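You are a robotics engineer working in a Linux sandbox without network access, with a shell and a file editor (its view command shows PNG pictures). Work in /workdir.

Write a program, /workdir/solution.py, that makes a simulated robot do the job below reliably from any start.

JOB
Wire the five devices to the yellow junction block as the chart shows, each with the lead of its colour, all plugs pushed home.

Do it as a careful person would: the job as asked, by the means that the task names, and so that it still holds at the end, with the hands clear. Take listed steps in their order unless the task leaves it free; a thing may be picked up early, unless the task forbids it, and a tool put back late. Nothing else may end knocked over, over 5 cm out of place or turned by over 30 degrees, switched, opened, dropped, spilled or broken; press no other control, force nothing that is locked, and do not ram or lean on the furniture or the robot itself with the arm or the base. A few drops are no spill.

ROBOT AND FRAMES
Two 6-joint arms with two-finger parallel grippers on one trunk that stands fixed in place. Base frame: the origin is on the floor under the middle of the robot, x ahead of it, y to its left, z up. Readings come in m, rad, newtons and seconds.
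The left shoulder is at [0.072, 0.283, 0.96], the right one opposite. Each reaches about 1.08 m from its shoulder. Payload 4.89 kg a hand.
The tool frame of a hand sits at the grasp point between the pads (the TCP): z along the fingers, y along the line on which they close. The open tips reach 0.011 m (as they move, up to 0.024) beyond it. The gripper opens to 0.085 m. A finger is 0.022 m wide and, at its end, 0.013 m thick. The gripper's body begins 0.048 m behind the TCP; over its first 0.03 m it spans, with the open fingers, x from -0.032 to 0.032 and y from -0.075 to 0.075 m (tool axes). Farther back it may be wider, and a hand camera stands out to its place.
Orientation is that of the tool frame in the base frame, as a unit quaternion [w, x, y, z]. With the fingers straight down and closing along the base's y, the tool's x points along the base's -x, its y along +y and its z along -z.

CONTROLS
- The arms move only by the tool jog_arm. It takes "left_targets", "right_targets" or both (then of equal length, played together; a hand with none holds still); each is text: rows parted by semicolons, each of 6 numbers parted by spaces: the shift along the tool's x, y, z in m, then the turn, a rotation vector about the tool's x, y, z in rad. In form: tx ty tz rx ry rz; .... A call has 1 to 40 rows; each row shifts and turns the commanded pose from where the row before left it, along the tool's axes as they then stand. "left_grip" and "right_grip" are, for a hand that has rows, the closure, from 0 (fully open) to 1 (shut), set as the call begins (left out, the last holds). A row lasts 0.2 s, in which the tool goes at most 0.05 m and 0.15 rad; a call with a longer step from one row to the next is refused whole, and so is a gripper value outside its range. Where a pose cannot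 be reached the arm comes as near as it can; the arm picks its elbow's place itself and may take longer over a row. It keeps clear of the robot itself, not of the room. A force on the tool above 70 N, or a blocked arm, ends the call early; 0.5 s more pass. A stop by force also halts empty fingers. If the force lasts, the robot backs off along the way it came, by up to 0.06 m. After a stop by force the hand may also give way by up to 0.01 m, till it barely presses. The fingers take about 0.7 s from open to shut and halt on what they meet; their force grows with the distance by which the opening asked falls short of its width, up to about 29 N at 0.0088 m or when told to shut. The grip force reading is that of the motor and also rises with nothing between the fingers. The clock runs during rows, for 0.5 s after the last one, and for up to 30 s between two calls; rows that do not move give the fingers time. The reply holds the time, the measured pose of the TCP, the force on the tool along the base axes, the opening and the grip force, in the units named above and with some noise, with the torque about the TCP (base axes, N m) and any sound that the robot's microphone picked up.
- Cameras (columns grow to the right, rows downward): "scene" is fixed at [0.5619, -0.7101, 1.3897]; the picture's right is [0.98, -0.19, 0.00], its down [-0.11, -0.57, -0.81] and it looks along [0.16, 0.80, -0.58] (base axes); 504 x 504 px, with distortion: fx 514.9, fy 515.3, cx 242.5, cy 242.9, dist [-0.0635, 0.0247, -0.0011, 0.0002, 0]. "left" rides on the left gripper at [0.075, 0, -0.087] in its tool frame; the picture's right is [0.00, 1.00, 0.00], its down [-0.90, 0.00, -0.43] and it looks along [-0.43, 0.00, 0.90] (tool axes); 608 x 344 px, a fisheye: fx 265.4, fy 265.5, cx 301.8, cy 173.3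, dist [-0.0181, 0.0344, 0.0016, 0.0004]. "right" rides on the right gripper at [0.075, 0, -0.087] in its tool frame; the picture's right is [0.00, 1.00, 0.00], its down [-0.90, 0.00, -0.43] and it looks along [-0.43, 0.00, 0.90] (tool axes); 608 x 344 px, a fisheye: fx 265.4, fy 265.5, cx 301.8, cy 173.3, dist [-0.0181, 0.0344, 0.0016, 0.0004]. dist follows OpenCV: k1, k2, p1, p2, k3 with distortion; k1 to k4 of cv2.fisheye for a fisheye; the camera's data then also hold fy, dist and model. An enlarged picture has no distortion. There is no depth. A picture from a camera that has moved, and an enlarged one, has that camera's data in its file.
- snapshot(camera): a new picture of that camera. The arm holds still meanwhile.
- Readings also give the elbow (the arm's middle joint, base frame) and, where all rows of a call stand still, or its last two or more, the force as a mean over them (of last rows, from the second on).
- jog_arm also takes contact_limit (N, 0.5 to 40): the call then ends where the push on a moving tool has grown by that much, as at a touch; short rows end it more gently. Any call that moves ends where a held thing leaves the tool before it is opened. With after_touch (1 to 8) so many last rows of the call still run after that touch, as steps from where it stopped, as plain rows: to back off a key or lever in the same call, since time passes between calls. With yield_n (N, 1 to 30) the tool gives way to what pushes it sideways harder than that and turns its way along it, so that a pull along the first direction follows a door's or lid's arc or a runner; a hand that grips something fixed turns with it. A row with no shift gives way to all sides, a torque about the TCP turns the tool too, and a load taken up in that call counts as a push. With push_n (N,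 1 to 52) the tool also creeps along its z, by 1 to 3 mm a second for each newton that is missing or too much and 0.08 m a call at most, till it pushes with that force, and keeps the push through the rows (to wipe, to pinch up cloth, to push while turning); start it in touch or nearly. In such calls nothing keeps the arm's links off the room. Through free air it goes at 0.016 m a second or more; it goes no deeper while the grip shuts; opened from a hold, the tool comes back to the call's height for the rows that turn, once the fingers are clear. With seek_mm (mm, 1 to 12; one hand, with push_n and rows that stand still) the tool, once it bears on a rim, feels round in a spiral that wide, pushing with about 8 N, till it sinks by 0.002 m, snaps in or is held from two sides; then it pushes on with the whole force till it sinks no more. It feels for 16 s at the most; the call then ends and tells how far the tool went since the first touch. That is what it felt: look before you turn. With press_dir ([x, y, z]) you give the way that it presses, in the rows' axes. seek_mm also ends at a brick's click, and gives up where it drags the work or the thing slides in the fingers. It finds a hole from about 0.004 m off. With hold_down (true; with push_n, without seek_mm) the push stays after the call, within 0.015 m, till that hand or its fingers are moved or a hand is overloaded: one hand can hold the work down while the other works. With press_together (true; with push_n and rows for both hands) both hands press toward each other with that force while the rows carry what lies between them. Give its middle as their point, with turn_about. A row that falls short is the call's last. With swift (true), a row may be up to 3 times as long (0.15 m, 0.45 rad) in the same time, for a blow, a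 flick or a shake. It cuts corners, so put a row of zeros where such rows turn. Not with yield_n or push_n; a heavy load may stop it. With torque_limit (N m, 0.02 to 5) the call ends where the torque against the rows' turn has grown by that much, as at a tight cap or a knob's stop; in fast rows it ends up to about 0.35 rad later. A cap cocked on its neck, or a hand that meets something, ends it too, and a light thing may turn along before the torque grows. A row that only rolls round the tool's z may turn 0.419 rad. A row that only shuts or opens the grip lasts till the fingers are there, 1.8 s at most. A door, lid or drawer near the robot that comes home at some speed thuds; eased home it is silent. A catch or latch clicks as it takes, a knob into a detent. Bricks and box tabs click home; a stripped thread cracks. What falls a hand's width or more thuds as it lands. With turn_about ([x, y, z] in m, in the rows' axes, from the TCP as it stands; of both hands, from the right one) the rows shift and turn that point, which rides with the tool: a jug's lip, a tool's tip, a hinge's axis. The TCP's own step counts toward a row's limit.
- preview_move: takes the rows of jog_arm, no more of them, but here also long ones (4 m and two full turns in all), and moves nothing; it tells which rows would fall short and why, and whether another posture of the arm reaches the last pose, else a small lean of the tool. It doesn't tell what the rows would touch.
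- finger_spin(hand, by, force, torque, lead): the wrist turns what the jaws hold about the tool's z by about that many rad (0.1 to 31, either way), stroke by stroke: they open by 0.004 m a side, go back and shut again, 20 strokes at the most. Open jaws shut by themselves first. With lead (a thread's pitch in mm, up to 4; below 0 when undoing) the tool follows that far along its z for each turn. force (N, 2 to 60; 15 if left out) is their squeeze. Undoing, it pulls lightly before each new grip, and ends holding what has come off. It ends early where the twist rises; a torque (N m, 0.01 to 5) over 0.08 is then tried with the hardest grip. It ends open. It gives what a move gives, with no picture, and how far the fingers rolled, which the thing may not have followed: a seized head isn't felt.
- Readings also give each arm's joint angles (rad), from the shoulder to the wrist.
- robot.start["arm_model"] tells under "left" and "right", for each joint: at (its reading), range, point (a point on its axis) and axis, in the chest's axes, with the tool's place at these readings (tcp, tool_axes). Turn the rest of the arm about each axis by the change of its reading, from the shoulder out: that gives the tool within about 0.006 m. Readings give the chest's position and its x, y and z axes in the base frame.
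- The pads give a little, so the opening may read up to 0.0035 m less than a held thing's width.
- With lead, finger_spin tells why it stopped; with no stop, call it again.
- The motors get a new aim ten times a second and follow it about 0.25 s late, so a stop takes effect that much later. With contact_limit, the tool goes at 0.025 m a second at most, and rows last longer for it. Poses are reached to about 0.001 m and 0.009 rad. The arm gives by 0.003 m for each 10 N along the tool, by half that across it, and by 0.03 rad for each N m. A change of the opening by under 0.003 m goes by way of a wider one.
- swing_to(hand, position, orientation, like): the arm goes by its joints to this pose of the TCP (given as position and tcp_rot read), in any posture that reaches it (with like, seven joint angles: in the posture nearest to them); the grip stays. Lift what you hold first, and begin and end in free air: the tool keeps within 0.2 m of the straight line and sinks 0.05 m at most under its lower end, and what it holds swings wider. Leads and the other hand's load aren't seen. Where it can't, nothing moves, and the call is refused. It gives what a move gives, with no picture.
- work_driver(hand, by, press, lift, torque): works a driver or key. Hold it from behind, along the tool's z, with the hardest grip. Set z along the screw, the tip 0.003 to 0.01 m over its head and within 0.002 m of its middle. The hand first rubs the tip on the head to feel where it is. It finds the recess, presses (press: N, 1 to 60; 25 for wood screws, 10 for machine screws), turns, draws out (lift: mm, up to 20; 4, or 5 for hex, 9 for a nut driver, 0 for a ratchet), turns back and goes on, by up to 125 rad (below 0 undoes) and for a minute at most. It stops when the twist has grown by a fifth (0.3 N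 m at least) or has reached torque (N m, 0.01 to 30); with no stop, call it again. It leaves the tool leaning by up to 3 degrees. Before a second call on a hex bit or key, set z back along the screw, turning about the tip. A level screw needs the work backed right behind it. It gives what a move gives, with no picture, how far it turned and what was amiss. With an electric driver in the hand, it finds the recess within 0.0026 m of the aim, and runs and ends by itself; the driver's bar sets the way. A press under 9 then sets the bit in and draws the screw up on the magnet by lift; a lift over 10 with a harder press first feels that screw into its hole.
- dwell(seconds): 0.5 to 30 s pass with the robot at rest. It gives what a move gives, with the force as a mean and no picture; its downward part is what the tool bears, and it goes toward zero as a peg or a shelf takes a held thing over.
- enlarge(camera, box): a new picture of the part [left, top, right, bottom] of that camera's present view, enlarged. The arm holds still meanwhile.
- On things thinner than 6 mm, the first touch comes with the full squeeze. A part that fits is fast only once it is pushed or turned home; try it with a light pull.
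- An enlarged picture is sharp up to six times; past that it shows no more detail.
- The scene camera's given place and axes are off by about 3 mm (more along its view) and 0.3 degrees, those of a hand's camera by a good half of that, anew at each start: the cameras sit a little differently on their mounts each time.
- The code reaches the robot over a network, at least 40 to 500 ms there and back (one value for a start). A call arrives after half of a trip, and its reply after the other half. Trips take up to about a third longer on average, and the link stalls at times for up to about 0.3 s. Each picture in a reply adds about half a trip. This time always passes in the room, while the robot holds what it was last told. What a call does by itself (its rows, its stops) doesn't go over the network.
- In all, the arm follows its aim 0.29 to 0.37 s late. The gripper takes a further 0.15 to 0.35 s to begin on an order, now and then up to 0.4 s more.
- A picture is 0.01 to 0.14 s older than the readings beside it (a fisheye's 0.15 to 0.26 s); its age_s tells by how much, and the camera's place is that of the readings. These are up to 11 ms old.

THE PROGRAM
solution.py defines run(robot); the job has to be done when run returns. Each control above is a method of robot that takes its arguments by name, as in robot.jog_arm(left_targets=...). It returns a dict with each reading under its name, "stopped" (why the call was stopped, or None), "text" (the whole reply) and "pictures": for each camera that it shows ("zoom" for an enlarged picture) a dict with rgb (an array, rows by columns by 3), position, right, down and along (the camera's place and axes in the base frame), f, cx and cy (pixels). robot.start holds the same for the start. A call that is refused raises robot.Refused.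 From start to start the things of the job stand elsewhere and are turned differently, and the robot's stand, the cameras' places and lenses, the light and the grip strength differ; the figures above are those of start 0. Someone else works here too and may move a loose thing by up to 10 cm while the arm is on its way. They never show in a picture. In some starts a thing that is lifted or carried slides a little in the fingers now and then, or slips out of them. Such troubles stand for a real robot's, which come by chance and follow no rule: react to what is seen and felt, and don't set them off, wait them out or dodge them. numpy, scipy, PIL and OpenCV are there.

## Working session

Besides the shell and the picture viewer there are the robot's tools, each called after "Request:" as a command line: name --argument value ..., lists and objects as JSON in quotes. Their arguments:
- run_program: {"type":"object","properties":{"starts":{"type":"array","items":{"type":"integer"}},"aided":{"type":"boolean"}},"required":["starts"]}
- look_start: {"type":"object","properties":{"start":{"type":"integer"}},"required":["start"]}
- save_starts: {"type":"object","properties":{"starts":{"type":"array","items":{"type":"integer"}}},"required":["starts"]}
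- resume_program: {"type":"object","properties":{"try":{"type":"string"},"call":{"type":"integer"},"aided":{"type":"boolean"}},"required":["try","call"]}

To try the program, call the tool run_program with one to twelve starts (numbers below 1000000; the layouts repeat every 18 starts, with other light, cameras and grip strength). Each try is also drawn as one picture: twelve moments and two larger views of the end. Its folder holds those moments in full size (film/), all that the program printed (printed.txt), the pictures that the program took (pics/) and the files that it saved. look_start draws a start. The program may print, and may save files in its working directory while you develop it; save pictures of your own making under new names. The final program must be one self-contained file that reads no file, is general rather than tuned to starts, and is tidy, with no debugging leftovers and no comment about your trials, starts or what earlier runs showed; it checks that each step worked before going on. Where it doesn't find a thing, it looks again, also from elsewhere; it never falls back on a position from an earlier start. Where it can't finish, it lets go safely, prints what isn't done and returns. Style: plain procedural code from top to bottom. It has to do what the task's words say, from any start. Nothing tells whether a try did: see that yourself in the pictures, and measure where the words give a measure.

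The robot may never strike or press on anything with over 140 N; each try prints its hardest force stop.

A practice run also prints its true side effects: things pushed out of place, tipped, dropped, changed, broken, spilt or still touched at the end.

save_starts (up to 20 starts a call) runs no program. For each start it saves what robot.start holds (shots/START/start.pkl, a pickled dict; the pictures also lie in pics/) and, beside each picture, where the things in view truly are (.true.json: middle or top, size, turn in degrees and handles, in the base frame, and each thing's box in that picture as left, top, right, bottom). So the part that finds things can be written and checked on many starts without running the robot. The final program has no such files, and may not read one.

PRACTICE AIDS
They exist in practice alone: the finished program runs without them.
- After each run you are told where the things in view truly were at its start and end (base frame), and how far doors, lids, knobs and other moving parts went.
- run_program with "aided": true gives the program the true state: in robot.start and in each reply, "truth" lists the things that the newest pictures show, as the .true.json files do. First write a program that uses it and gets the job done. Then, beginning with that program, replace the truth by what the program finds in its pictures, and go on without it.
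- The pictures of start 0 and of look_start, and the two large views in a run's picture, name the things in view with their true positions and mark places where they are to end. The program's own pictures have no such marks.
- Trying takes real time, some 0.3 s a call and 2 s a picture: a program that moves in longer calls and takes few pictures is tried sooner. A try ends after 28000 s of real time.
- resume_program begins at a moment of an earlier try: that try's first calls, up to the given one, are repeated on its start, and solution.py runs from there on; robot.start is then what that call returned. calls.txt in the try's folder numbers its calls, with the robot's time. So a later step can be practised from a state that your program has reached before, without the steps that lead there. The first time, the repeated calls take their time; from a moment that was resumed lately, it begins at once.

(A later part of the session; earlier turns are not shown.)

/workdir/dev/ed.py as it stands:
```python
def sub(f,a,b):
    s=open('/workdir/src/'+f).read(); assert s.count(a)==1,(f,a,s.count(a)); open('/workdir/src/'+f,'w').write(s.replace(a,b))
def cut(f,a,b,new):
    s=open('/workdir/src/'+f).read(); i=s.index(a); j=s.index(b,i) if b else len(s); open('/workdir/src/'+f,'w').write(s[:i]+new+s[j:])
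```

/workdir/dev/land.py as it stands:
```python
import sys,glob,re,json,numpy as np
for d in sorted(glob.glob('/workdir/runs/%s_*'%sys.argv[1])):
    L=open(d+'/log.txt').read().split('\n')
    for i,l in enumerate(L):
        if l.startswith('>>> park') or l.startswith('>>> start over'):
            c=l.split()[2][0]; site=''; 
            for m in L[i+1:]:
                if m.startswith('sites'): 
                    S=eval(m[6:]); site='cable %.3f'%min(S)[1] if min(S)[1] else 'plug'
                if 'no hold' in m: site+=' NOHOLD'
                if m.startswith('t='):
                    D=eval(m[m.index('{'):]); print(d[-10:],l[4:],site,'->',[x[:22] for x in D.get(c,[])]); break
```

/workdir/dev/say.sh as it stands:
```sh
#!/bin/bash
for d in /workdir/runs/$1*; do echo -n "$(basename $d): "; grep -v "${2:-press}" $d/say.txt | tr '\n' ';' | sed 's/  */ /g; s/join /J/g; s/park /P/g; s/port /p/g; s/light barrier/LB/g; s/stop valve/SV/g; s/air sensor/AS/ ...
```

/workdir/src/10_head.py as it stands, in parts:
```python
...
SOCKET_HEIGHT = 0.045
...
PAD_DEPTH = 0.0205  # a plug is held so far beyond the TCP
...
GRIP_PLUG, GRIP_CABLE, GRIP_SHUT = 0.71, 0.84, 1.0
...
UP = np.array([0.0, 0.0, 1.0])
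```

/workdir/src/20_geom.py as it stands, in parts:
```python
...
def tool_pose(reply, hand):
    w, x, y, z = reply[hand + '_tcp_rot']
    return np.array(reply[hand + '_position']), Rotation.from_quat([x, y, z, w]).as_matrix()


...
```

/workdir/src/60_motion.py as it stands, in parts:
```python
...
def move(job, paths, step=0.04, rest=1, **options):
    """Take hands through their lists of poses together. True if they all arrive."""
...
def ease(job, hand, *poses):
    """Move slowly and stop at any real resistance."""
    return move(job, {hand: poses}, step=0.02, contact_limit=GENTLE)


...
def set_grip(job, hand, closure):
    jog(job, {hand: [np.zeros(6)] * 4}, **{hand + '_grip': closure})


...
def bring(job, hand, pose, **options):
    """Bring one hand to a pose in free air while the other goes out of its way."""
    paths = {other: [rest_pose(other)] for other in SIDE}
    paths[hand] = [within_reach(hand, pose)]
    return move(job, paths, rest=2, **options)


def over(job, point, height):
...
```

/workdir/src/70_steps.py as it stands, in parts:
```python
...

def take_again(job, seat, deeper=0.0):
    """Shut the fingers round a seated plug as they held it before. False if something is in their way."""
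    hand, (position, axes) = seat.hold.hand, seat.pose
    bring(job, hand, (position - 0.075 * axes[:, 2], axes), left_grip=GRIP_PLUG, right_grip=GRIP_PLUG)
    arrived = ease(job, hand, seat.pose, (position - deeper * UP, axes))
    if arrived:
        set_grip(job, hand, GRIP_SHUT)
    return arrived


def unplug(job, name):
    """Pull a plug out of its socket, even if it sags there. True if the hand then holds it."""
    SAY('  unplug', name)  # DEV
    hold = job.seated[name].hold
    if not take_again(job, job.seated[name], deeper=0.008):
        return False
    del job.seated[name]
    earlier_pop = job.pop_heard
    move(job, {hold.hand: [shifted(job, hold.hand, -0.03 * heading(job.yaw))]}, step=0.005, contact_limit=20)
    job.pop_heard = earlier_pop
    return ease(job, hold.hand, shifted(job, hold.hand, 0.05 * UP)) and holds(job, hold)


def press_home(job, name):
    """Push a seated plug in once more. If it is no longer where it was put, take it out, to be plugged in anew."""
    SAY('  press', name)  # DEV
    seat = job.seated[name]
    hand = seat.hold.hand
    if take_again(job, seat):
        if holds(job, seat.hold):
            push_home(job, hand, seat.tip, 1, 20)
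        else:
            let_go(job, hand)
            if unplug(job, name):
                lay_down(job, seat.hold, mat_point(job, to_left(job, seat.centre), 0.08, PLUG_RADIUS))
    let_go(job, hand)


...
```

Request:
run_program --starts '[95,97,101,102,106,107]' --aided true

```text
start 95: the program ran to its end; ended at 913 s after 265 calls; force stops 0; side effects: none; picture: runs/020_start95/film.png
truly, at the start (base frame, m): green lead middle [0.721, 0.282, 0.743]; green plug middle [0.814, 0.348, 0.746], turned -78.0 degrees; green plug middle [0.833, 0.26, 0.746], turned -78.0 degrees; red lead middle [0.725, 0.119, 0.743]; red plug middle [0.809, 0.197, 0.746], turned -70.0 degrees; red plug middle [0.839, 0.112, 0.746], turned -70.0 degrees; white lead middle [0.708, 0.002, 0.743]; white plug middle [0.818, 0.036, 0.746], turned -96.0 degrees; white plug middle [0.808, -0.054, 0.746], turned -96.0 degrees; blue lead middle [0.675, -0.175, 0.743]; blue plug middle [0.762, -0.101, 0.746], turned -73.0 degrees; blue plug middle [0.788, -0.187, 0.746], turned -73.0 degrees; yellow lead middle [0.732, -0.263, 0.743]; yellow plug middle [0.842, -0.232, 0.746], turned -97.0 degrees; yellow plug middle [0.83, -0.321, 0.746], turned -97.0 degrees
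truly, at the end (base frame, m): green lead middle [0.79, 0.074, 0.777]; green plug middle [0.874, -0.035, 0.785], turned -90.0 degrees; green plug middle [0.874, 0.18, 0.785], turned -90.0 degrees; red lead middle [0.782, 0.146, 0.764]; red plug middle [0.874, 0.25, 0.785], turned -90.0 degrees; red plug middle [0.874, 0.045, 0.785], turned -91.0 degrees; white lead middle [0.78, 0.017, 0.763]; white plug middle [0.874, 0.11, 0.785], turned -90.0 degrees; white plug middle [0.874, -0.075, 0.785], turned -90.0 degrees; blue lead middle [0.771, -0.148, 0.763]; blue plug middle [0.874, -0.115, 0.785], turned -90.0 degrees; blue plug middle [0.873, -0.18, 0.784], turned -91.0 degrees; yellow lead middle [0.799, -0.123, 0.781]; yellow plug middle [0.874, -0.25, 0.785], turned -91.0 degrees; yellow plug middle [0.874, 0.005, 0.785], turned -89.0 degrees
All five devices are wired.

start 97: the program ran to its end; ended at 1063 s after 335 calls; force stops 0; side effects: none; picture: runs/020_start97/film.png
truly, at the start (base frame, m): green lead middle [0.737, 0.306, 0.743]; green plug middle [0.844, 0.346, 0.746], turned -92.0 degrees; green plug middle [0.841, 0.256, 0.746], turned -92.0 degrees; red lead middle [0.681, 0.165, 0.743]; red plug middle [0.795, 0.157, 0.746], turned -117.0 degrees; red plug middle [0.754, 0.077, 0.746], turned -117.0 degrees; white lead middle [0.724, 0.012, 0.743]; white plug middle [0.826, 0.067, 0.746], turned -87.0 degrees; white plug middle [0.831, -0.023, 0.746], turned -87.0 degrees; blue lead middle [0.671, -0.085, 0.743]; blue plug middle [0.786, -0.083, 0.746], turned -113.0 degrees; blue plug middle [0.751, -0.167, 0.746], turned -113.0 degrees; yellow lead middle [0.673, -0.28, 0.743]; yellow plug middle [0.783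, -0.246, 0.746], turned -96.0 degrees; yellow plug middle [0.773, -0.336, 0.746], turned -96.0 degrees
truly, at the end (base frame, m): green lead middle [0.79, 0.075, 0.779]; green plug middle [0.874, -0.035, 0.785], turned -91.0 degrees; green plug middle [0.874, 0.18, 0.785], turned -90.0 degrees; red lead middle [0.782, 0.147, 0.765]; red plug middle [0.874, 0.25, 0.785], turned -90.0 degrees; red plug middle [0.874, 0.046, 0.785], turned -91.0 degrees; white lead middle [0.78, 0.014, 0.764]; white plug middle [0.874, 0.11, 0.785], turned -90.0 degrees; white plug middle [0.874, -0.075, 0.785], turned -90.0 degrees; blue lead middle [0.772, -0.15, 0.764]; blue plug middle [0.874, -0.115, 0.785], turned -89.0 degrees; blue plug middle [0.874, -0.18, 0.785], turned -89.0 degrees; yellow lead middle [0.797, -0.122, 0.782]; yellow plug middle [0.874, -0.25, 0.785], turned -91.0 degrees; yellow plug middle [0.874, 0.005, 0.786], turned -89.0 degrees
All five devices are wired.

start 101: the program ran to its end; ended at 863 s after 265 calls; force stops 0; side effects: none; picture: runs/020_start101/film.png
truly, at the start (base frame, m): green lead middle [0.616, 0.33, 0.743]; green plug middle [0.73, 0.334, 0.746], turned -111.0 degrees; green plug middle [0.698, 0.25, 0.746], turned -111.0 degrees; red lead middle [0.668, 0.172, 0.743]; red plug middle [0.782, 0.18, 0.746], turned -109.0 degrees; red plug middle [0.753, 0.095, 0.746], turned -109.0 degrees; white lead middle [0.653, 0.001, 0.743]; white plug middle [0.759, 0.043, 0.746], turned -91.0 degrees; white plug middle [0.757, -0.047, 0.746], turned -91.0 degrees; blue lead middle [0.644, -0.11, 0.743]; blue plug middle [0.757, -0.092, 0.746], turned -104.0 degrees; blue plug middle [0.735, -0.179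, 0.746], turned -104.0 degrees; yellow lead middle [0.665, -0.303, 0.743]; yellow plug middle [0.775, -0.272, 0.746], turned -97.0 degrees; yellow plug middle [0.763, -0.361, 0.746], turned -97.0 degrees
truly, at the end (base frame, m): green lead middle [0.74, 0.074, 0.778]; green plug middle [0.824, -0.035, 0.785], turned -91.0 degrees; green plug middle [0.824, 0.18, 0.785], turned -90.0 degrees; red lead middle [0.732, 0.146, 0.765]; red plug middle [0.824, 0.25, 0.785], turned -90.0 degrees; red plug middle [0.824, 0.045, 0.785], turned -91.0 degrees; white lead middle [0.73, 0.017, 0.763]; white plug middle [0.824, 0.11, 0.785], turned -90.0 degrees; white plug middle [0.824, -0.075, 0.785], turned -90.0 degrees; blue lead middle [0.722, -0.148, 0.764]; blue plug middle [0.824, -0.115, 0.785], turned -90.0 degrees; blue plug middle [0.824, -0.18, 0.785], turned -90.0 degrees; yellow lead middle [0.747, -0.122, 0.782]; yellow plug middle [0.824, -0.25, 0.785], turned -91.0 degrees; yellow plug middle [0.824, 0.005, 0.786], turned -90.0 degrees
All five devices are wired.

start 102: the program ran to its end; ended at 1560 s after 467 calls; force stops 0; side effects: none; picture: runs/020_start102/film.png
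truly, at the start (base frame, m): green lead middle [0.712, 0.392, 0.743]; green plug middle [0.825, 0.382, 0.746], turned -118.0 degrees; green plug middle [0.783, 0.303, 0.746], turned -118.0 degrees; red lead middle [0.69, 0.194, 0.743]; red plug middle [0.795, 0.237, 0.746], turned -91.0 degrees; red plug middle [0.794, 0.147, 0.746], turned -91.0 degrees; white lead middle [0.721, 0.005, 0.743]; white plug middle [0.805, 0.083, 0.746], turned -70.0 degrees; white plug middle [0.835, -0.002, 0.746], turned -70.0 degrees; blue lead middle [0.684, -0.127, 0.743]; blue plug middle [0.772, -0.053, 0.746], turned -73.0 degrees; blue plug middle [0.798, -0.139, 0.746], turned -73.0 degrees; yellow lead middle [0.729, -0.247, 0.743]; yellow plug middle [0.836, -0.206, 0.746], turned -92.0 degrees; yellow plug middle [0.833, -0.296, 0.746], turned -92.0 degrees
truly, at the end (base frame, m): green lead middle [0.789, 0.124, 0.777]; green plug middle [0.874, 0.015, 0.784], turned -91.0 degrees; green plug middle [0.874, 0.23, 0.785], turned -90.0 degrees; red lead middle [0.782, 0.197, 0.765]; red plug middle [0.874, 0.3, 0.785], turned -90.0 degrees; red plug middle [0.874, 0.095, 0.785], turned -91.0 degrees; white lead middle [0.78, 0.067, 0.763]; white plug middle [0.874, 0.16, 0.785], turned -90.0 degrees; white plug middle [0.874, -0.025, 0.785], turned -90.0 degrees; blue lead middle [0.773, -0.098, 0.762]; blue plug middle [0.874, -0.065, 0.785], turned -90.0 degrees; blue plug middle [0.874, -0.13, 0.785], turned -90.0 degrees; yellow lead middle [0.796, -0.068, 0.776]; yellow plug middle [0.874, -0.2, 0.785], turned -91.0 degrees; yellow plug middle [0.874, 0.055, 0.785], turned 91.0 degrees
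All five devices are wired.

start 106: the program ran to its end; ended at 1003 s after 305 calls; force stops 0; side effects: none; picture: runs/020_start106/film.png
truly, at the start (base frame, m): green lead middle [0.601, 0.222, 0.743]; green plug middle [0.668, 0.313, 0.746], turned -58.0 degrees; green plug middle [0.714, 0.239, 0.746], turned -62.0 degrees; red lead middle [0.687, 0.155, 0.743]; red plug middle [0.787, 0.211, 0.746], turned -85.0 degrees; red plug middle [0.796, 0.122, 0.746], turned -84.0 degrees; white lead middle [0.687, -0.006, 0.743]; white plug middle [0.792, 0.039, 0.746], turned -90.0 degrees; white plug middle [0.793, -0.051, 0.746], turned -90.0 degrees; blue lead middle [0.622, -0.156, 0.744]; blue plug middle [0.719, -0.098, 0.746], turned -83.0 degrees; blue plug middle [0.732, -0.187, 0.746], turned -84.0 degrees; yellow lead middle [0.628, -0.188, 0.743]; yellow plug middle [0.735, -0.142, 0.746], turned -88.0 degrees; yellow plug middle [0.732, -0.232, 0.746], turned -90.0 degrees
truly, at the end (base frame, m): green lead middle [0.74, 0.074, 0.777]; green plug middle [0.824, -0.035, 0.785], turned -91.0 degrees; green plug middle [0.824, 0.18, 0.785], turned -90.0 degrees; red lead middle [0.732, 0.147, 0.764]; red plug middle [0.824, 0.25, 0.785], turned -90.0 degrees; red plug middle [0.824, 0.045, 0.785], turned -91.0 degrees; white lead middle [0.73, 0.017, 0.763]; white plug middle [0.824, 0.11, 0.785], turned -90.0 degrees; white plug middle [0.824, -0.075, 0.785], turned -90.0 degrees; blue lead middle [0.722, -0.148, 0.764]; blue plug middle [0.824, -0.115, 0.785], turned -90.0 degrees; blue plug middle [0.824, -0.18, 0.785], turned -90.0 degrees; yellow lead middle [0.747, -0.123, 0.782]; yellow plug middle [0.824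, -0.25, 0.785], turned -90.0 degrees; yellow plug middle [0.824, 0.005, 0.785], turned -90.0 degrees
All five devices are wired.

start 107: the program ran to its end; ended at 879 s after 266 calls; force stops 0; side effects: none; picture: runs/020_start107/film.png
truly, at the start (base frame, m): green lead middle [0.736, 0.375, 0.743]; green plug middle [0.848, 0.4, 0.746], turned -101.0 degrees; green plug middle [0.831, 0.311, 0.746], turned -101.0 degrees; red lead middle [0.681, 0.222, 0.743]; red plug middle [0.792, 0.248, 0.746], turned -100.0 degrees; red plug middle [0.776, 0.16, 0.746], turned -100.0 degrees; white lead middle [0.685, 0.058, 0.743]; white plug middle [0.784, 0.116, 0.746], turned -83.0 degrees; white plug middle [0.795, 0.026, 0.746], turned -83.0 degrees; blue lead middle [0.703, -0.092, 0.743]; blue plug middle [0.798, -0.027, 0.746], turned -79.0 degrees; blue plug middle [0.815, -0.116, 0.746], turned -79.0 degrees; yellow lead middle [0.642, -0.207, 0.743]; yellow plug middle [0.754, -0.183, 0.746], turned -101.0 degrees; yellow plug middle [0.737, -0.271, 0.746], turned -101.0 degrees
truly, at the end (base frame, m): green lead middle [0.79, 0.125, 0.778]; green plug middle [0.874, 0.016, 0.785], turned -92.0 degrees; green plug middle [0.874, 0.23, 0.785], turned -89.0 degrees; red lead middle [0.782, 0.197, 0.765]; red plug middle [0.874, 0.3, 0.785], turned -90.0 degrees; red plug middle [0.874, 0.095, 0.785], turned -91.0 degrees; white lead middle [0.78, 0.067, 0.763]; white plug middle [0.874, 0.16, 0.785], turned -90.0 degrees; white plug middle [0.874, -0.025, 0.785], turned -89.0 degrees; blue lead middle [0.789, -0.067, 0.772]; blue plug middle [0.874, -0.065, 0.785], turned -90.0 degrees; blue plug middle [0.874,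 -0.13, 0.785], turned -90.0 degrees; yellow lead middle [0.795, -0.069, 0.779]; yellow plug middle [0.874, -0.199, 0.785], turned -92.0 degrees; yellow plug middle [0.874, 0.055, 0.785], turned -89.0 degrees
All five devices are wired.
```

```bash
cd /workdir && dev/say.sh 020; python3 dev/land.py 020
```

```text
020_start101: 28 Pgreen 0.37>0.37;91 Pred 0.21>0.21;153 Jblue -0.14 beacon;188 Jblue -0.06 p5;223 Jwhite -0.01 p4;260 Jwhite 0.08 buzzer;298 Jred 0.28 LB;337 Jred 0.19 p1;378 Jgreen 0.37 SV;420 Jgreen 0.43 p3;473 Jyellow -0.24 AS;506 Jyellow -0.33 p2;
020_start102: 31 Pgreen 0.37>0.38;94 Pred 0.22>0.22;157 Pblue -0.16>-0.14;217 Pblue -0.14>-0.14;237 no hold;240 Pblue -0.07>-0.14;300 Jblue -0.12 p5;338 Pyellow -0.31>-0.26;399 Jblue -0.19 beacon;435 Jwhite -0.02 p4;439 no hold;443 Jwhite 0.07 buzzer;482 Jwhite 0.18 p4;493 no hold;496 Jwhite -0.01 p4;548 Jred 0.29 LB;585 Jred 0.20 p1;628 Jgreen 0.37 SV;672 Jgreen 0.44 p3;726 Jyellow -0.25 AS;746 no hold;749 Jyellow -0.25 AS;788 Jyellow -0.33 p2;1116 unplug p2;1145 Jyellow 0.02 p2;1164 no hold;1167 Jyellow 0.02 p2;1187 no hold;1191 Jyellow 0.04 p2;1212 no hold;1215 Jyellow 0.03 p2;
020_start106: 28 Pgreen 0.35>0.38;92 Pred 0.25>0.22;153 Pyellow -0.20>-0.22;215 Jblue -0.07 p5;250 Jblue -0.18 beacon;287 Jwhite -0.01 p4;296 no hold;299 Pwhite 0.08>-0.01;362 Jwhite -0.02 p4;400 Jwhite 0.06 buzzer;439 Jred 0.29 LB;472 Jred 0.19 p1;513 Jgreen 0.37 SV;557 Jgreen 0.44 p3;609 Jyellow -0.23 AS;647 Jyellow -0.30 p2;
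020_start107: 30 Pgreen 0.39>0.38;93 Pred 0.24>0.22;155 Jblue -0.13 beacon;189 Jblue -0.04 p5;226 Jwhite 0.10 buzzer;265 Jwhite 0.01 p4;302 Jred 0.29 LB;339 Jred 0.19 p1;382 Jgreen 0.37 SV;425 Jgreen 0.44 p3;479 Jyellow -0.20 AS;517 Jyellow -0.31 p2;
020_start95: 32 Pgreen 0.38>0.37;98 Pred 0.23>0.21;163 Jblue -0.15 beacon;202 Jblue -0.06 p5;244 Jwhite -0.02 p4;283 Jwhite 0.07 buzzer;324 Jred 0.28 LB;361 Jred 0.18 p1;406 Jgreen 0.37 SV;452 Jgreen 0.44 p3;508 Jyellow -0.20 AS;543 Jyellow -0.29 p2;
020_start97: 29 Pgreen 0.38>0.37;92 Pred 0.19>0.21;155 Jblue -0.13 beacon;199 Jblue -0.04 p5;285 relay 0.0 False True;303 Jblue -0.08 p5;336 Jwhite 0.10 buzzer;373 Jwhite 0.01 p4;383 no hold;387 Jwhite 0.01 p4;391 no hold;394 Jwhite 0.01 p4;415 relay 0.0 False True;429 Jwhite -0.03 p4;475 Jred 0.28 LB;509 Jred 0.18 p1;550 Jgreen 0.37 SV;570 no hold;573 Jgreen 0.36 SV;615 Jgreen 0.43 p3;669 Jyellow -0.21 AS;706 Jyellow -0.32 p2;
0_start101 park green 0.37>0.37 plug -> ['0.369/0.144/-10 s0.90', '0.446/0.087/-12 s0.86']
0_start101 park red 0.21>0.21 plug -> ['0.208/0.136/-11 s0.90', '0.283/0.081/-14 s0.89']
0_start102 park green 0.37>0.38 plug -> ['0.373/0.140/-11 s0.91', '0.448/0.082/-15 s0.88']
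0_start102 park red 0.22>0.22 plug -> ['0.221/0.135/-8 s0.90', '0.285/0.084/-15 s0.90']
0_start102 park blue -0.16>-0.14 plug -> ['-0.144/0.087/14 s0.89', '-0.072/0.143/6 s0.90']
0_start102 park blue -0.14>-0.14 plug NOHOLD -> ['-0.146/0.089/15 s0.90', '-0.071/0.143/8 s0.89']
0_start102 park blue -0.07>-0.14 cable 0.071 -> ['-0.115/0.097/-29 s0.90', '-0.149/0.124/6 s0.89']
0_start102 park yellow -0.31>-0.26 plug -> ['-0.255/0.137/14 s0.89', '-0.328/0.083/15 s0.80']
0_start106 park green 0.35>0.38 plug -> ['0.371/0.141/-10 s0.91', '0.448/0.083/-14 s0.87']
0_start106 park red 0.25>0.22 plug -> ['0.213/0.139/-12 s0.90', '0.289/0.082/-15 s0.90']
0_start106 park yellow -0.20>-0.22 plug -> ['-0.232/0.129/0 s0.91', '-0.294/0.082/12 s0.87']
0_start106 park white 0.08>-0.01 plug -> ['-0.016/0.140/-15 s0.83', '0.064/0.085/-18 s0.84']
0_start107 park green 0.39>0.38 plug -> ['0.374/0.140/-9 s0.90', '0.449/0.082/-14 s0.87']
0_start107 park red 0.24>0.22 plug -> ['0.212/0.142/-11 s0.90', '0.285/0.085/-13 s0.89']
20_start95 park green 0.38>0.37 plug -> ['0.368/0.144/-9 s0.90', '0.444/0.084/-12 s0.87']
20_start95 park red 0.23>0.21 plug -> ['0.207/0.141/-14 s0.90', '0.282/0.081/-15 s0.89']
20_start97 park green 0.38>0.37 plug -> ['0.367/0.144/-10 s0.91', '0.445/0.084/-15 s0.87']
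20_start97 park red 0.19>0.21 plug -> ['0.285/0.082/-14 s0.89', '0.209/0.138/-9 s0.89']
```

```bash
cd /workdir && grep -n "" runs/020_start102/log.txt | awk -F: '/join yellow -0.33/{p=1} p' | cut -c1-210 | awk 'NR<20 || /press port 2/{q=1} /press port 1/{q=0} q' | head -90; cat runs/020_start102/say.txt | tail -45 | tr '\n' ';'
```

```text
299:>>> join yellow -0.33 port 2
300:look yellow -0.328/0.077/-15 s0.93 err -3.0 -2.4 -0.1 yaw 0 tilt 90
301:sites [(-15, 0.0)]
302:  #281 793.7 r [ 0.8048 -0.3117  0.8457] F [0.0, 0.4, -0.4] w 0.0248  
303:last -0.327/0.074/-16 s0.88 err -0.1 -1.9 -0.1 yaw -1 tilt 90
304:height 5.3 miss 0.8
305:  #283 798.0 r [ 0.8045 -0.3092  0.7669] F [0.4, -0.1, 0.2] w 0.0248 contact_limit  
306:  #284 800.1 r [ 0.8045 -0.3092  0.7672] F [0.6, 0.2, 0.8] w 0.0127  
307:  #285 803.4 r [ 0.8011 -0.3088  0.8275] F [0.3, -0.4, -1.4] w 0.0127 contact_limit  
308:  #286 821.6 r [0.8343 0.052  0.8063] F [0.6, -0.1, -0.1] w 0.0127 contact_limit  
309:held slide [ 4.6 -1.6  0.2] pitch 6.9 err [ 1.4 -1.5  1.3] tilt 96 score 0.46
310:marks [([0.9, 1.6], 0.59), ([11.0, -8.0], 0.35)]
311:  #288 824.2 r [0.8423 0.05   0.8086] F [-0.7, -0.7, -0.9] w 0.0127 contact_limit  
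312:  #289 829.2 r [0.8648 0.0507 0.8094] F [-0.7, 0.0, -0.7] w 0.0127 seek_mm stopped in row 3 (right hand): it sank and bears again, or is held from two sides; the commanded pose is now the measured one the r
313:  #290 831.1 r [0.8648 0.0507 0.8094] F [0.9, -0.2, 0.1] w 0.0248  
314:  #291 834.0 r [0.8574 0.0441 0.8588] F [-0.6, 0.3, -0.3] w 0.0248 contact_limit  
315:>>>   press port 3
316:  #293 842.6 l [0.8673 0.0192 0.8022] F [0.2, -0.2, -0.2] w 0.0248 contact_limit  
317:  #294 844.7 l [0.8673 0.0157 0.8036] F [1.9, -9.7, -0.8] w 0.0132  
318:  #295 853.1 l [0.8671 0.0156 0.8031] F [-1.6, 0.5, 0.3] w 0.0129 seek_mm stopped in row 3 (left hand): it sank and bears again, or is held from two sides; the commanded pose is now the measured one the lef
319:  #296 855.0 l [0.867  0.0156 0.8031] F [-0.8, 0.5, 0.0] w 0.0252  
320:  #297 858.2 l [0.8557 0.0137 0.8573] F [-0.3, -0.1, 0.2] w 0.0252 contact_limit  
370:>>>   press port 2
371:  #348 1109.2 r [0.8666 0.047  0.811 ] F [-0.4, -0.6, -0.1] w 0.025 contact_limit  
372:  #349 1110.8 r [0.867  0.0488 0.8115] F [-0.3, 0.2, 1.2] w 0.0 stopped in row 3 (right hand): the held thing left the tool; the commanded pose is now the measured one stopped in row 3 (right hand): the hel
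373:  #350 1112.7 r [0.867  0.0488 0.8116] F [0.6, 0.3, 0.6] w 0.0248  
374:  #351 1115.5 r [0.8625 0.0417 0.8608] F [-0.7, -0.1, 1.0] w 0.0248 contact_limit  
375:>>>   unplug port 2
376:  #353 1121.0 r [0.8667 0.0497 0.8016] F [-0.2, -0.8, -0.5] w 0.0248 contact_limit  
377:  #354 1123.1 r [0.8657 0.0508 0.8025] F [0.3, 4.4, 1.0] w 0.0141  
378:  #355 1125.4 r [0.8333 0.0511 0.8019] F [-0.9, 0.0, 0.3] w 0.0141 contact_limit  heard: pop
379:  #356 1128.3 r [0.8331 0.0488 0.8499] F [0.2, 0.3, -0.3] w 0.0141 contact_limit  
380:  #357 1132.8 r [0.7981 0.0536 0.7699] F [0.5, 0.0, 0.4] w 0.0141 contact_limit  
381:  #358 1134.7 r [0.7981 0.0537 0.77  ] F [-0.6, 0.8, 0.5] w 0.0245  
382:  #359 1139.3 r [0.7748 0.0533 0.8565] F [-0.1, -0.4, -0.6] w 0.0245 contact_limit  
383:  #360 1140.8 r [0.7748 0.0533 0.8564] F [0.4, 0.5, 0.7] w 0.0245  
384:  #361 1142.5 r [0.7691 0.0528 0.8783] F [0.8, -0.6, 0.4] w 0.0245 contact_limit  
385:
386:t=1145 yellow {'r': [], 'y': ['0.023/0.087/71 s0.80 err 3.6 -20.2 -27.1 yaw 179 tilt 94'], 'g': [], 'w': [], 'b': []}
387:>>> join yellow 0.02 port 2
388:look yellow 0.045/0.085/74 s0.85 err 4.9 1.8 -27.1 yaw -179 tilt 94
389:sites [(70, 0.0), (41, 0.036), (8, 0.041), (9, 0.046), (11, 0.051), (92, 0.056), (157, 0.061), (163, 0.066), (152, 0.071), (152, 0.076), (115, 0.081), (34, 0.086), (18, 0.091), (19, 0.096), (20, 0.101), (21
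390:  #367 1153.9 l [0.7902 0.0099 0.846 ] F [0.0, 0.5, -0.2] w 0.0136  
391:  #368 1157.9 l [0.7932 0.0093 0.7714] F [0.2, 0.1, 1.7] w 0.0136 contact_limit stopped in row 6 (left hand): the force on the tool changed by as much as was asked; the commanded pose now lies on the row's 
392:  #369 1159.4 l [0.7931 0.0093 0.7714] F [-0.5, -0.5, 2.9] w 0.0136  
393:  #370 1163.9 l [ 0.7868 -0.0126  0.8545] F [0.2, -0.7, -0.1] w 0.0136 contact_limit  
394:>>>   no hold
395:
396:t=1167 yellow {'r': [], 'y': ['0.020/0.096/64 s0.84 err 1.0 -16.7 -26.1 yaw 171 tilt 105'], 'g': [], 'w': [], 'b': []}
397:>>> join yellow 0.02 port 2
398:look yellow 0.034/0.092/66 s0.88 err 5.4 -2.7 -26.1 yaw 174 tilt 105
399:sites [(69, 0.0), (73, 0.036), (116, 0.041), (179, 0.046), (152, 0.051), (153, 0.056), (156, 0.061), (143, 0.066), (74, 0.071), (15, 0.076), (16, 0.081), (17, 0.086), (18, 0.091), (19, 0.096), (24, 0.101), 
400:  #376 1175.0 l [ 0.7566 -0.0283  0.8475] F [0.5, -0.4, -0.2] w 0.0136  
401:  #377 1179.0 l [ 0.7582 -0.0276  0.77  ] F [-0.4, 0.0, 1.7] w 0.0136 contact_limit stopped in row 6 (left hand): the force on the tool changed by as much as was asked; the commanded pose now lies on the ro
402:  #378 1181.1 l [ 0.7581 -0.0276  0.7702] F [-0.6, 0.2, 0.5] w 0.0  
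403:  #379 1182.8 l [ 0.7581 -0.0277  0.7701] F [0.8, -0.8, 4.1] w 0.0141  
404:  #380 1187.3 l [ 0.7456 -0.0481  0.8574] F [1.0, -0.3, 1.2] w 0.0141 contact_limit  
405:>>>   no hold
406:
407:t=1191 yellow {'r': [], 'y': ['0.035/0.092/64 s0.79 err 6.9 4.6 -26.1 yaw 175 tilt 106'], 'g': [], 'w': [], 'b': []}
408:>>> join yellow 0.04 port 2
409:look yellow 0.021/0.097/61 s0.88 err 2.6 -9.7 -26.1 yaw 172 tilt 106
410:sites [(125, 0.0), (120, 0.036), (144, 0.041), (203, 0.046), (203, 0.051), (186, 0.056), (104, 0.061), (73, 0.066), (74, 0.071), (75, 0.076), (76, 0.081), (17, 0.086), (18, 0.091), (45, 0.096), (80, 0.101),
411:  #386 1199.3 l [ 0.7425 -0.0477  0.8452] F [-0.8, -0.8, 0.2] w 0.014  
412:  #387 1203.4 l [ 0.7444 -0.0464  0.7699] F [0.4, 0.1, 2.5] w 0.014 contact_limit stopped in row 5 (left hand): the force on the tool changed by as much as was asked; the commanded pose now lies on the row'
413:  #388 1205.3 l [ 0.7444 -0.0466  0.7699] F [-0.6, -0.1, 1.6] w 0.0  
414:  #389 1207.2 l [ 0.7442 -0.0466  0.7702] F [-1.4, -0.5, 0.6] w 0.0139  
415:  #390 1211.7 l [ 0.7302 -0.0644  0.8565] F [-0.5, -0.4, -0.6] w 0.0139 contact_limit  
416:>>>   no hold
417:
418:t=1215 yellow {'r': [], 'y': ['0.032/0.114/85 s0.84'], 'g': [], 'w': [], 'b': []}
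419:>>> join yellow 0.03 port 2
420:look yellow 0.031/0.111/84 s0.94 err -0.3 -0.6 -2.1 yaw 178 tilt 81
421:sites [(0, 0.0)]
422:  #396 1223.6 l [0.7755 0.0353 0.8458] F [1.0, 0.3, 0.7] w 0.025  
423:last 0.033/0.113/81 s0.89 err -2.3 1.2 -2.1 yaw 176 tilt 81
424:height 3.5 miss 0.7
425:  #398 1227.9 l [0.7743 0.0353 0.7705] F [0.3, -1.1, 1.3] w 0.0253 contact_limit  
426:  #399 1230.0 l [0.7743 0.0353 0.7707] F [0.3, -0.5, -0.1] w 0.0128  
427:  #400 1233.3 l [0.7756 0.038  0.8252] F [-0.2, 0.4, 0.3] w 0.0128 contact_limit  
428:  #401 1239.6 l [0.8381 0.0551 0.803 ] F [-0.7, 0.0, 0.2] w 0.0131 contact_limit  
429:held slide [-0.4  0.8 -0.9] pitch -7.8 err [ 1.2  1.  -4.7] tilt 81 score 0.43
430:marks [([0.6, -0.4], 0.65), ([-12.1, -10.2], 0.29)]
431:  #403 1242.3 l [0.8458 0.0554 0.8037] F [0.0, -0.6, 0.7] w 0.0126 contact_limit  
432:  #404 1246.3 l [0.8615 0.0546 0.8045] F [-0.9, -1.1, -1.2] w 0.0126 seek_mm stopped in row 3 (left hand): it sank and bears again, or is held from two sides; the commanded pose is now the measured one the 
433:  #405 1248.2 l [0.8615 0.0546 0.8045] F [-0.3, 0.3, -0.2] w 0.0251  
434:  #406 1251.3 l [0.843  0.0557 0.8561] F [0.5, 0.3, 0.1] w 0.0251 contact_limit  
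435:>>>   press port 3
436:  #408 1256.9 l [0.867  0.0169 0.8043] F [0.2, -0.7, 0.0] w 0.0251 contact_limit  
437:  #409 1258.8 l [0.8681 0.0149 0.8056] F [-0.2, -3.1, 0.1] w 0.013  
300 join blue -0.12 port 5;338 park yellow -0.31>-0.26;399 join blue -0.19 beacon;435 join white -0.02 port 4;439   no hold;443 join white 0.07 buzzer;482 join white 0.18 port 4;493   no hold;496 join white -0.01 port 4;548 join red 0.29 light barrier;585 join red 0.20 port 1;628 join green 0.37 stop valve;672 join green 0.44 port 3;726 join yellow -0.25 air sensor;746   no hold;749 join yellow -0.25 air sensor;788 join yellow -0.33 port 2;834   press port 3;858   press port 1;889   press buzzer;919   press stop valve;949   press light barrier;980   press air sensor;1012   press beacon;1043   press port 5;1074   press port 4;1104   press port 2;1116   unplug port 2;1145 join yellow 0.02 port 2;1164   no hold;1167 join yellow 0.02 port 2;1187   no hold;1191 join yellow 0.04 port 2;1212   no hold;1215 join yellow 0.03 port 2;1251   press port 3;1282   press port 2;1312   press port 1;1342   press buzzer;1372   press stop valve;1402   press light barrier;1433   press air sensor;1465   press beacon;1496   press port 5;1526   press port 4;
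```

View /workdir/runs/020_start107/film.png

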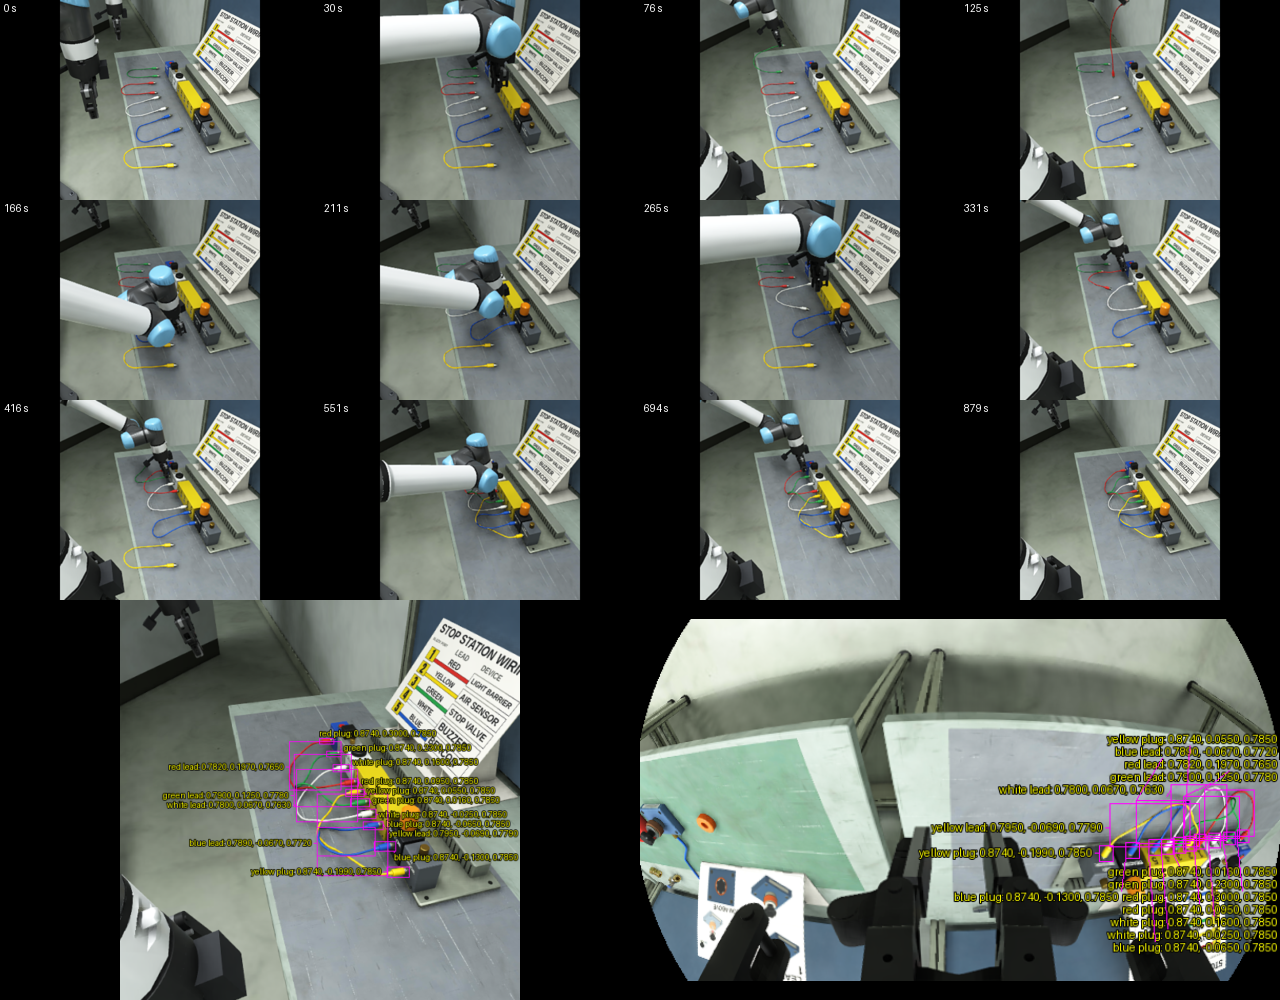

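```bash
cd /workdir && cat > dev/press.py <<'EOF'
import sys,glob,re,numpy as np
E=[];F=[];Z=[];W=[]
for d in sorted(sum([glob.glob('/workdir/runs/%s_*'%a) for a in sys.argv[1:]],[])):
    L=open(d+'/log.txt').read().split('\n'); seat={}; name=None
    P=lambda l:np.array(re.search(r'\[([^\]]*)\] F',l).group(1).split(),float)
    G=lambda l:np.array(eval(re.search(r'F (\[[^\]]*\])',l).group(1)))
    for i,l in enumerate(L):
        if l.startswith('>>> join'): name=' '.join(l.split()[4:])
        if 'seek_mm' in l and name: seat[name]=P(l)
        if l.startswith('>>>   press'):
            name=None; n=' '.join(l.split()[2:]); R=[m for m in L[i+1:i+6] if m.startswith('  #') and ' w ' in m]
            E.append((P(R[0])-seat[n])*1000); F.append(G(R[1])); Z.append(seat[n][2]); W.append(float(R[1].split(' w ')[1].split()[0]))
E=np.array(E);F=np.array(F)
np.set_printoptions(precision=1,suppress=True,linewidth=200)
print(len(E),'mean',E.mean(0),'sd',E.std(0),'max',np.abs(E).max(0)); print('F sd',F.std(0),'max',np.abs(F).max(0)); print('z',np.percentile(np.array(Z)*1000,[0,10,50,90,100])); print(np.percentile(np.array(W)*1000,[0,2,10,50,90,100]))
print(np.sort(np.abs(F[:,1]))[-20:])
EOF
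python3 dev/press.py 020 016; grep -h "held slide" runs/020_*/log.txt | awk '{print}' | sed 's/held slide//' | sort -t'[' -k2 | head -80
```

```text
113 mean [ 1.   0.2 -0.2] sd [1.3 1.4 1.4] max [3.5 4.  4.1]
F sd [0.8 2.7 0.6] max [2.5 9.7 2.3]
z [803.9 804.6 806.  807.8 809.4]
[ 0.  12.6 12.8 13.2 13.4 13.9]
[3.4 3.4 3.4 3.4 3.5 3.7 3.8 3.9 4.  4.  4.1 4.5 4.7 4.8 5.  5.1 5.4 5.5 6.8 9.7]
 [ 0.1 -0.3  0.2] pitch 0.4 err [-0.9 -0.2 -0.4] tilt 90 score 0.51
 [ 0.1 -0.3 -0.6] pitch 0.7 err [-0.7  0.8 -1.1] tilt 90 score 0.47
 [ 0.2 -0.5  1.9] pitch 1.3 err [-0.4  0.1  2. ] tilt 90 score 0.47
 [ 0.2 -1.1  0.3] pitch 0.7 err [0.4 0.4 0.1] tilt 90 score 0.52
 [ 0.3  1.3 -2.7] pitch 0.2 err [-0.3  0.4 -1. ] tilt 90 score 0.42
 [ 0.4  1.9 -0.1] pitch 0.7 err [-1.4  1.8 -0.9] tilt 90 score 0.48
 [ 0.4  2.4 -1.7] pitch 0.4 err [ 0.4  1.9 -1.3] tilt 90 score 0.53
 [ 0.5 -0.3  1.1] pitch 1.5 err [-0.7 -0.3 -0.5] tilt 90 score 0.48
 [ 0.5 -0.5  0.3] pitch 1.4 err [-0.  -0.4  0.5] tilt 90 score 0.53
 [ 0.8  0.8 -3.2] pitch 1.3 err [ 0.4  1.1 -3. ] tilt 91 score 0.46
 [ 0.8  1.6 -0.3] pitch -8.5 err [ 5.2  0.2 -1. ] tilt 78 score 0.41
 [ 0.9  0.8 -3. ] pitch 0.6 err [ 0.  -0.1 -1.9] tilt 90 score 0.52
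 [ 1.1  0.3 -1.1] pitch 2.9 err [ 0.4  0.7 -1.5] tilt 90 score 0.50
 [ 1.1  1.1 -1.9] pitch 0.7 err [-1.   0.6 -1.3] tilt 90 score 0.50
 [ 1.1 -0.3  1.3] pitch 1.0 err [-0.6 -0.6  0.4] tilt 90 score 0.43
 [ 1.2  0.8 -0.9] pitch 0.6 err [ 2.5  1.4 -0.1] tilt 90 score 0.52
 [ 1.4 -2.7  1. ] pitch 0.9 err [-1.3 -2.3  0.8] tilt 90 score 0.50
 [ 1.5  1.1 -0.2] pitch 1.5 err [-0.5 -0.5  0.3] tilt 90 score 0.46
 [ 1.6 -2.1 -0.8] pitch 4.9 err [-0.7 -2.3 -1.3] tilt 93 score 0.46
 [ 1.7  0.5 -0.1] pitch 0.7 err [0.7 0.5 0.2] tilt 90 score 0.52
 [ 1.7 -0.8  1.8] pitch 1.4 err [1.3 0.2 1.8] tilt 90 score 0.50
 [ 1.9 -1.3  2.1] pitch -0.1 err [-0.7 -1.1  0.6] tilt 90 score 0.48
 [ 2.4  0.  -1.6] pitch 1.3 err [-0.8  0.3 -1.7] tilt 90 score 0.45
 [ 2.4 -0.  -0. ] pitch -0.3 err [-1.2  0.3  0.4] tilt 90 score 0.50
 [ 2.5  0.3 -3. ] pitch 4.1 err [ 2.2  1.2 -3.7] tilt 90 score 0.44
 [ 4.6 -1.6  0.2] pitch 6.9 err [ 1.4 -1.5  1.3] tilt 96 score 0.46
 [-0.   0.5  0. ] pitch 0.7 err [-0.6  0.4  0.6] tilt 90 score 0.50
 [-0.1 -0.5  0.6] pitch 0.8 err [ 0.8 -0.4 -0.4] tilt 90 score 0.55
 [-0.2  0.8 -1.4] pitch 0.9 err [-0.5  1.3 -0.7] tilt 90 score 0.47
 [-0.4  0.8 -0.9] pitch -7.8 err [ 1.2  1.  -4.7] tilt 81 score 0.43
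 [-0.4  0.8 -1.7] pitch 0.4 err [ 0.3  0.6 -2.1] tilt 90 score 0.49
 [-0.4  1.1  2.5] pitch 1.8 err [1.  1.  1.7] tilt 90 score 0.45
 [-0.4 -0.  -4.9] pitch -9.7 err [ 3.8  0.2 -2.1] tilt 74 score 0.44
 [-0.4 -0.3  0.7] pitch 0.7 err [ 2.1 -0.9  1.4] tilt 90 score 0.54
 [-0.5 -0.  -1.1] pitch 0.7 err [ 0.9  0.3 -0.7] tilt 90 score 0.52
 [-0.6  1.3 -2.1] pitch 0.2 err [-1.   0.1 -0.2] tilt 90 score 0.43
 [-0.6 -0.5 -0.5] pitch 1.1 err [-1.3 -0.6  0.2] tilt 90 score 0.47
 [-0.8 -0.3  0. ] pitch 0.5 err [-2.6 -0.1  0.5] tilt 90 score 0.46
 [-0.8 -2.4 -2.1] pitch 7.0 err [ 0.5 -1.3 -1.5] tilt 91 score 0.49
 [-1.   0.8  0.2] pitch 0.8 err [-2.4  0.8  0.7] tilt 90 score 0.48
 [-1.   1.6 -0.6] pitch 1.6 err [ 0.6  2.3 -0.9] tilt 90 score 0.50
 [-1.   1.9 -1.9] pitch -0.2 err [-1.7  1.9 -1.1] tilt 90 score 0.48
 [-1.2  1.1 -1. ] pitch -0.1 err [-0.5  0.4 -0.8] tilt 90 score 0.45
 [-1.2 -1.1  0.6] pitch 0.1 err [-2.7  0.2  1.3] tilt 90 score 0.50
 [-1.5 -1.1  1. ] pitch 0.6 err [-1.5 -1.7  0.5] tilt 90 score 0.51
 [-1.7  1.4  0.6] pitch -0.0 err [-1.5  0.9  2.3] tilt 90 score 0.44
 [-1.8  0.   0.2] pitch 0.6 err [-1.5 -0.7 -0.3] tilt 90 score 0.50
 [-1.8  0.3  1. ] pitch 0.4 err [-2.1 -0.3  1.9] tilt 90 score 0.47
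 [-2.5  0.5  7. ] pitch -5.6 err [-1.8 -1.9  4.3] tilt 84 score 0.45
 [-2.6  0.8  1.8] pitch 1.0 err [0.4 0.6 1.6] tilt 90 score 0.58
 [-7.7 -0.   5.3] pitch 0.2 err [-3.1  0.3  4.3] tilt 90 score 0.49
 [0. 0. 0.] pitch 0.5 err [-0.9 -0.5  0.9] tilt 90 score 0.49
 [0.2 0.  3. ] pitch 1.4 err [ 0.4 -0.7  2.2] tilt 90 score 0.45
 [0.3 0.  0.5] pitch 5.2 err [2.  0.2 1.8] tilt 93 score 0.49
 [0.3 1.6 0.5] pitch 0.7 err [-1.1  1.6  1.1] tilt 90 score 0.52
 [0.4 0.8 0.6] pitch 0.8 err [-0.9  0.4  1.7] tilt 90 score 0.44
 [0.5 0.3 1.9] pitch 3.0 err [-0.5 -0.1  1.3] tilt 90 score 0.43
 [0.9 0.5 2.6] pitch 0.6 err [ 0.7 -0.3  2.2] tilt 90 score 0.49
 [1.  0.  2.2] pitch 4.3 err [0.9 1.3 2. ] tilt 90 score 0.48
 [1.2 0.3 1.5] pitch 1.9 err [1.7 0.2 2.2] tilt 91 score 0.45
 [1.3 2.1 2.4] pitch 0.9 err [-1.9  1.7  1.6] tilt 90 score 0.50
 [1.4 0.5 0.2] pitch 0.8 err [-1.3  0.7  0.9] tilt 90 score 0.42
 [1.9 1.3 2.1] pitch 0.5 err [-0.5  0.3  2.3] tilt 90 score 0.53
 [1.9 1.3 2.9] pitch 1.9 err [2.6 0.7 1.6] tilt 90 score 0.50
 [2.2 1.1 1.3] pitch -0.0 err [-1.9  0.4  1.6] tilt 90 score 0.47
 [3.5 0.3 2.4] pitch 7.6 err [2.2 0.4 1. ] tilt 90 score 0.47
```

```bash
cd /workdir && cat > /tmp/e3.py <<'EOF'
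exec(open('/workdir/dev/ed.py').read())
sub('60_motion.py', '''    return move(job, paths, rest=2, **options)
''', '''    move(job, paths, rest=2, **options)
    job.aim[hand] = tool_pose(job.reply, hand)[0], job.aim[hand][1]
''')
cut('70_steps.py', 'def take_again', 'def unplug', '''def take_again(job, seat, deeper):
    """Shut the fingers round a seated plug, a little deeper than on the mat. False if something is in their way."""
    hand, (position, axes) = seat.hold.hand, seat.pose
    way = axes[:, 2]
    position = position + ((job.table + SOCKET_HEIGHT - position[2]) / way[2] - PAD_DEPTH) * way
    bring(job, hand, (position - 0.075 * way, axes), left_grip=GRIP_PLUG, right_grip=GRIP_PLUG)
    arrived = ease(job, hand, (position, axes), (position - deeper * UP, axes))
    if arrived:
        set_grip(job, hand, GRIP_SHUT)
    return arrived


''')
sub('70_steps.py', "if take_again(job, seat):", "if take_again(job, seat, deeper=0.002):")
EOF
python3 /tmp/e3.py && grep -n "bring(" src/*.py && ./build.sh dev && sed -i 's/take_again(job, seat)/take_again(job, seat, 0)/' dev/stress.py
```

```text
src/60_motion.py:116:def bring(job, hand, pose, **options):
src/70_steps.py:21:            bring(job, hand, (block + shift, tool_axes(0, 0.5)))
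src/70_steps.py:43:    bring(job, 'left', (spot + 0.12 * UP, axes), left_grip=GRIP_SHUT)
src/70_steps.py:219:    bring(job, hand, over(job, plug.centre + aside, 0.17))
src/70_steps.py:353:    bring(job, hand, (position - 0.075 * way, axes), left_grip=GRIP_PLUG, right_grip=GRIP_PLUG)
1196 solution.py
```

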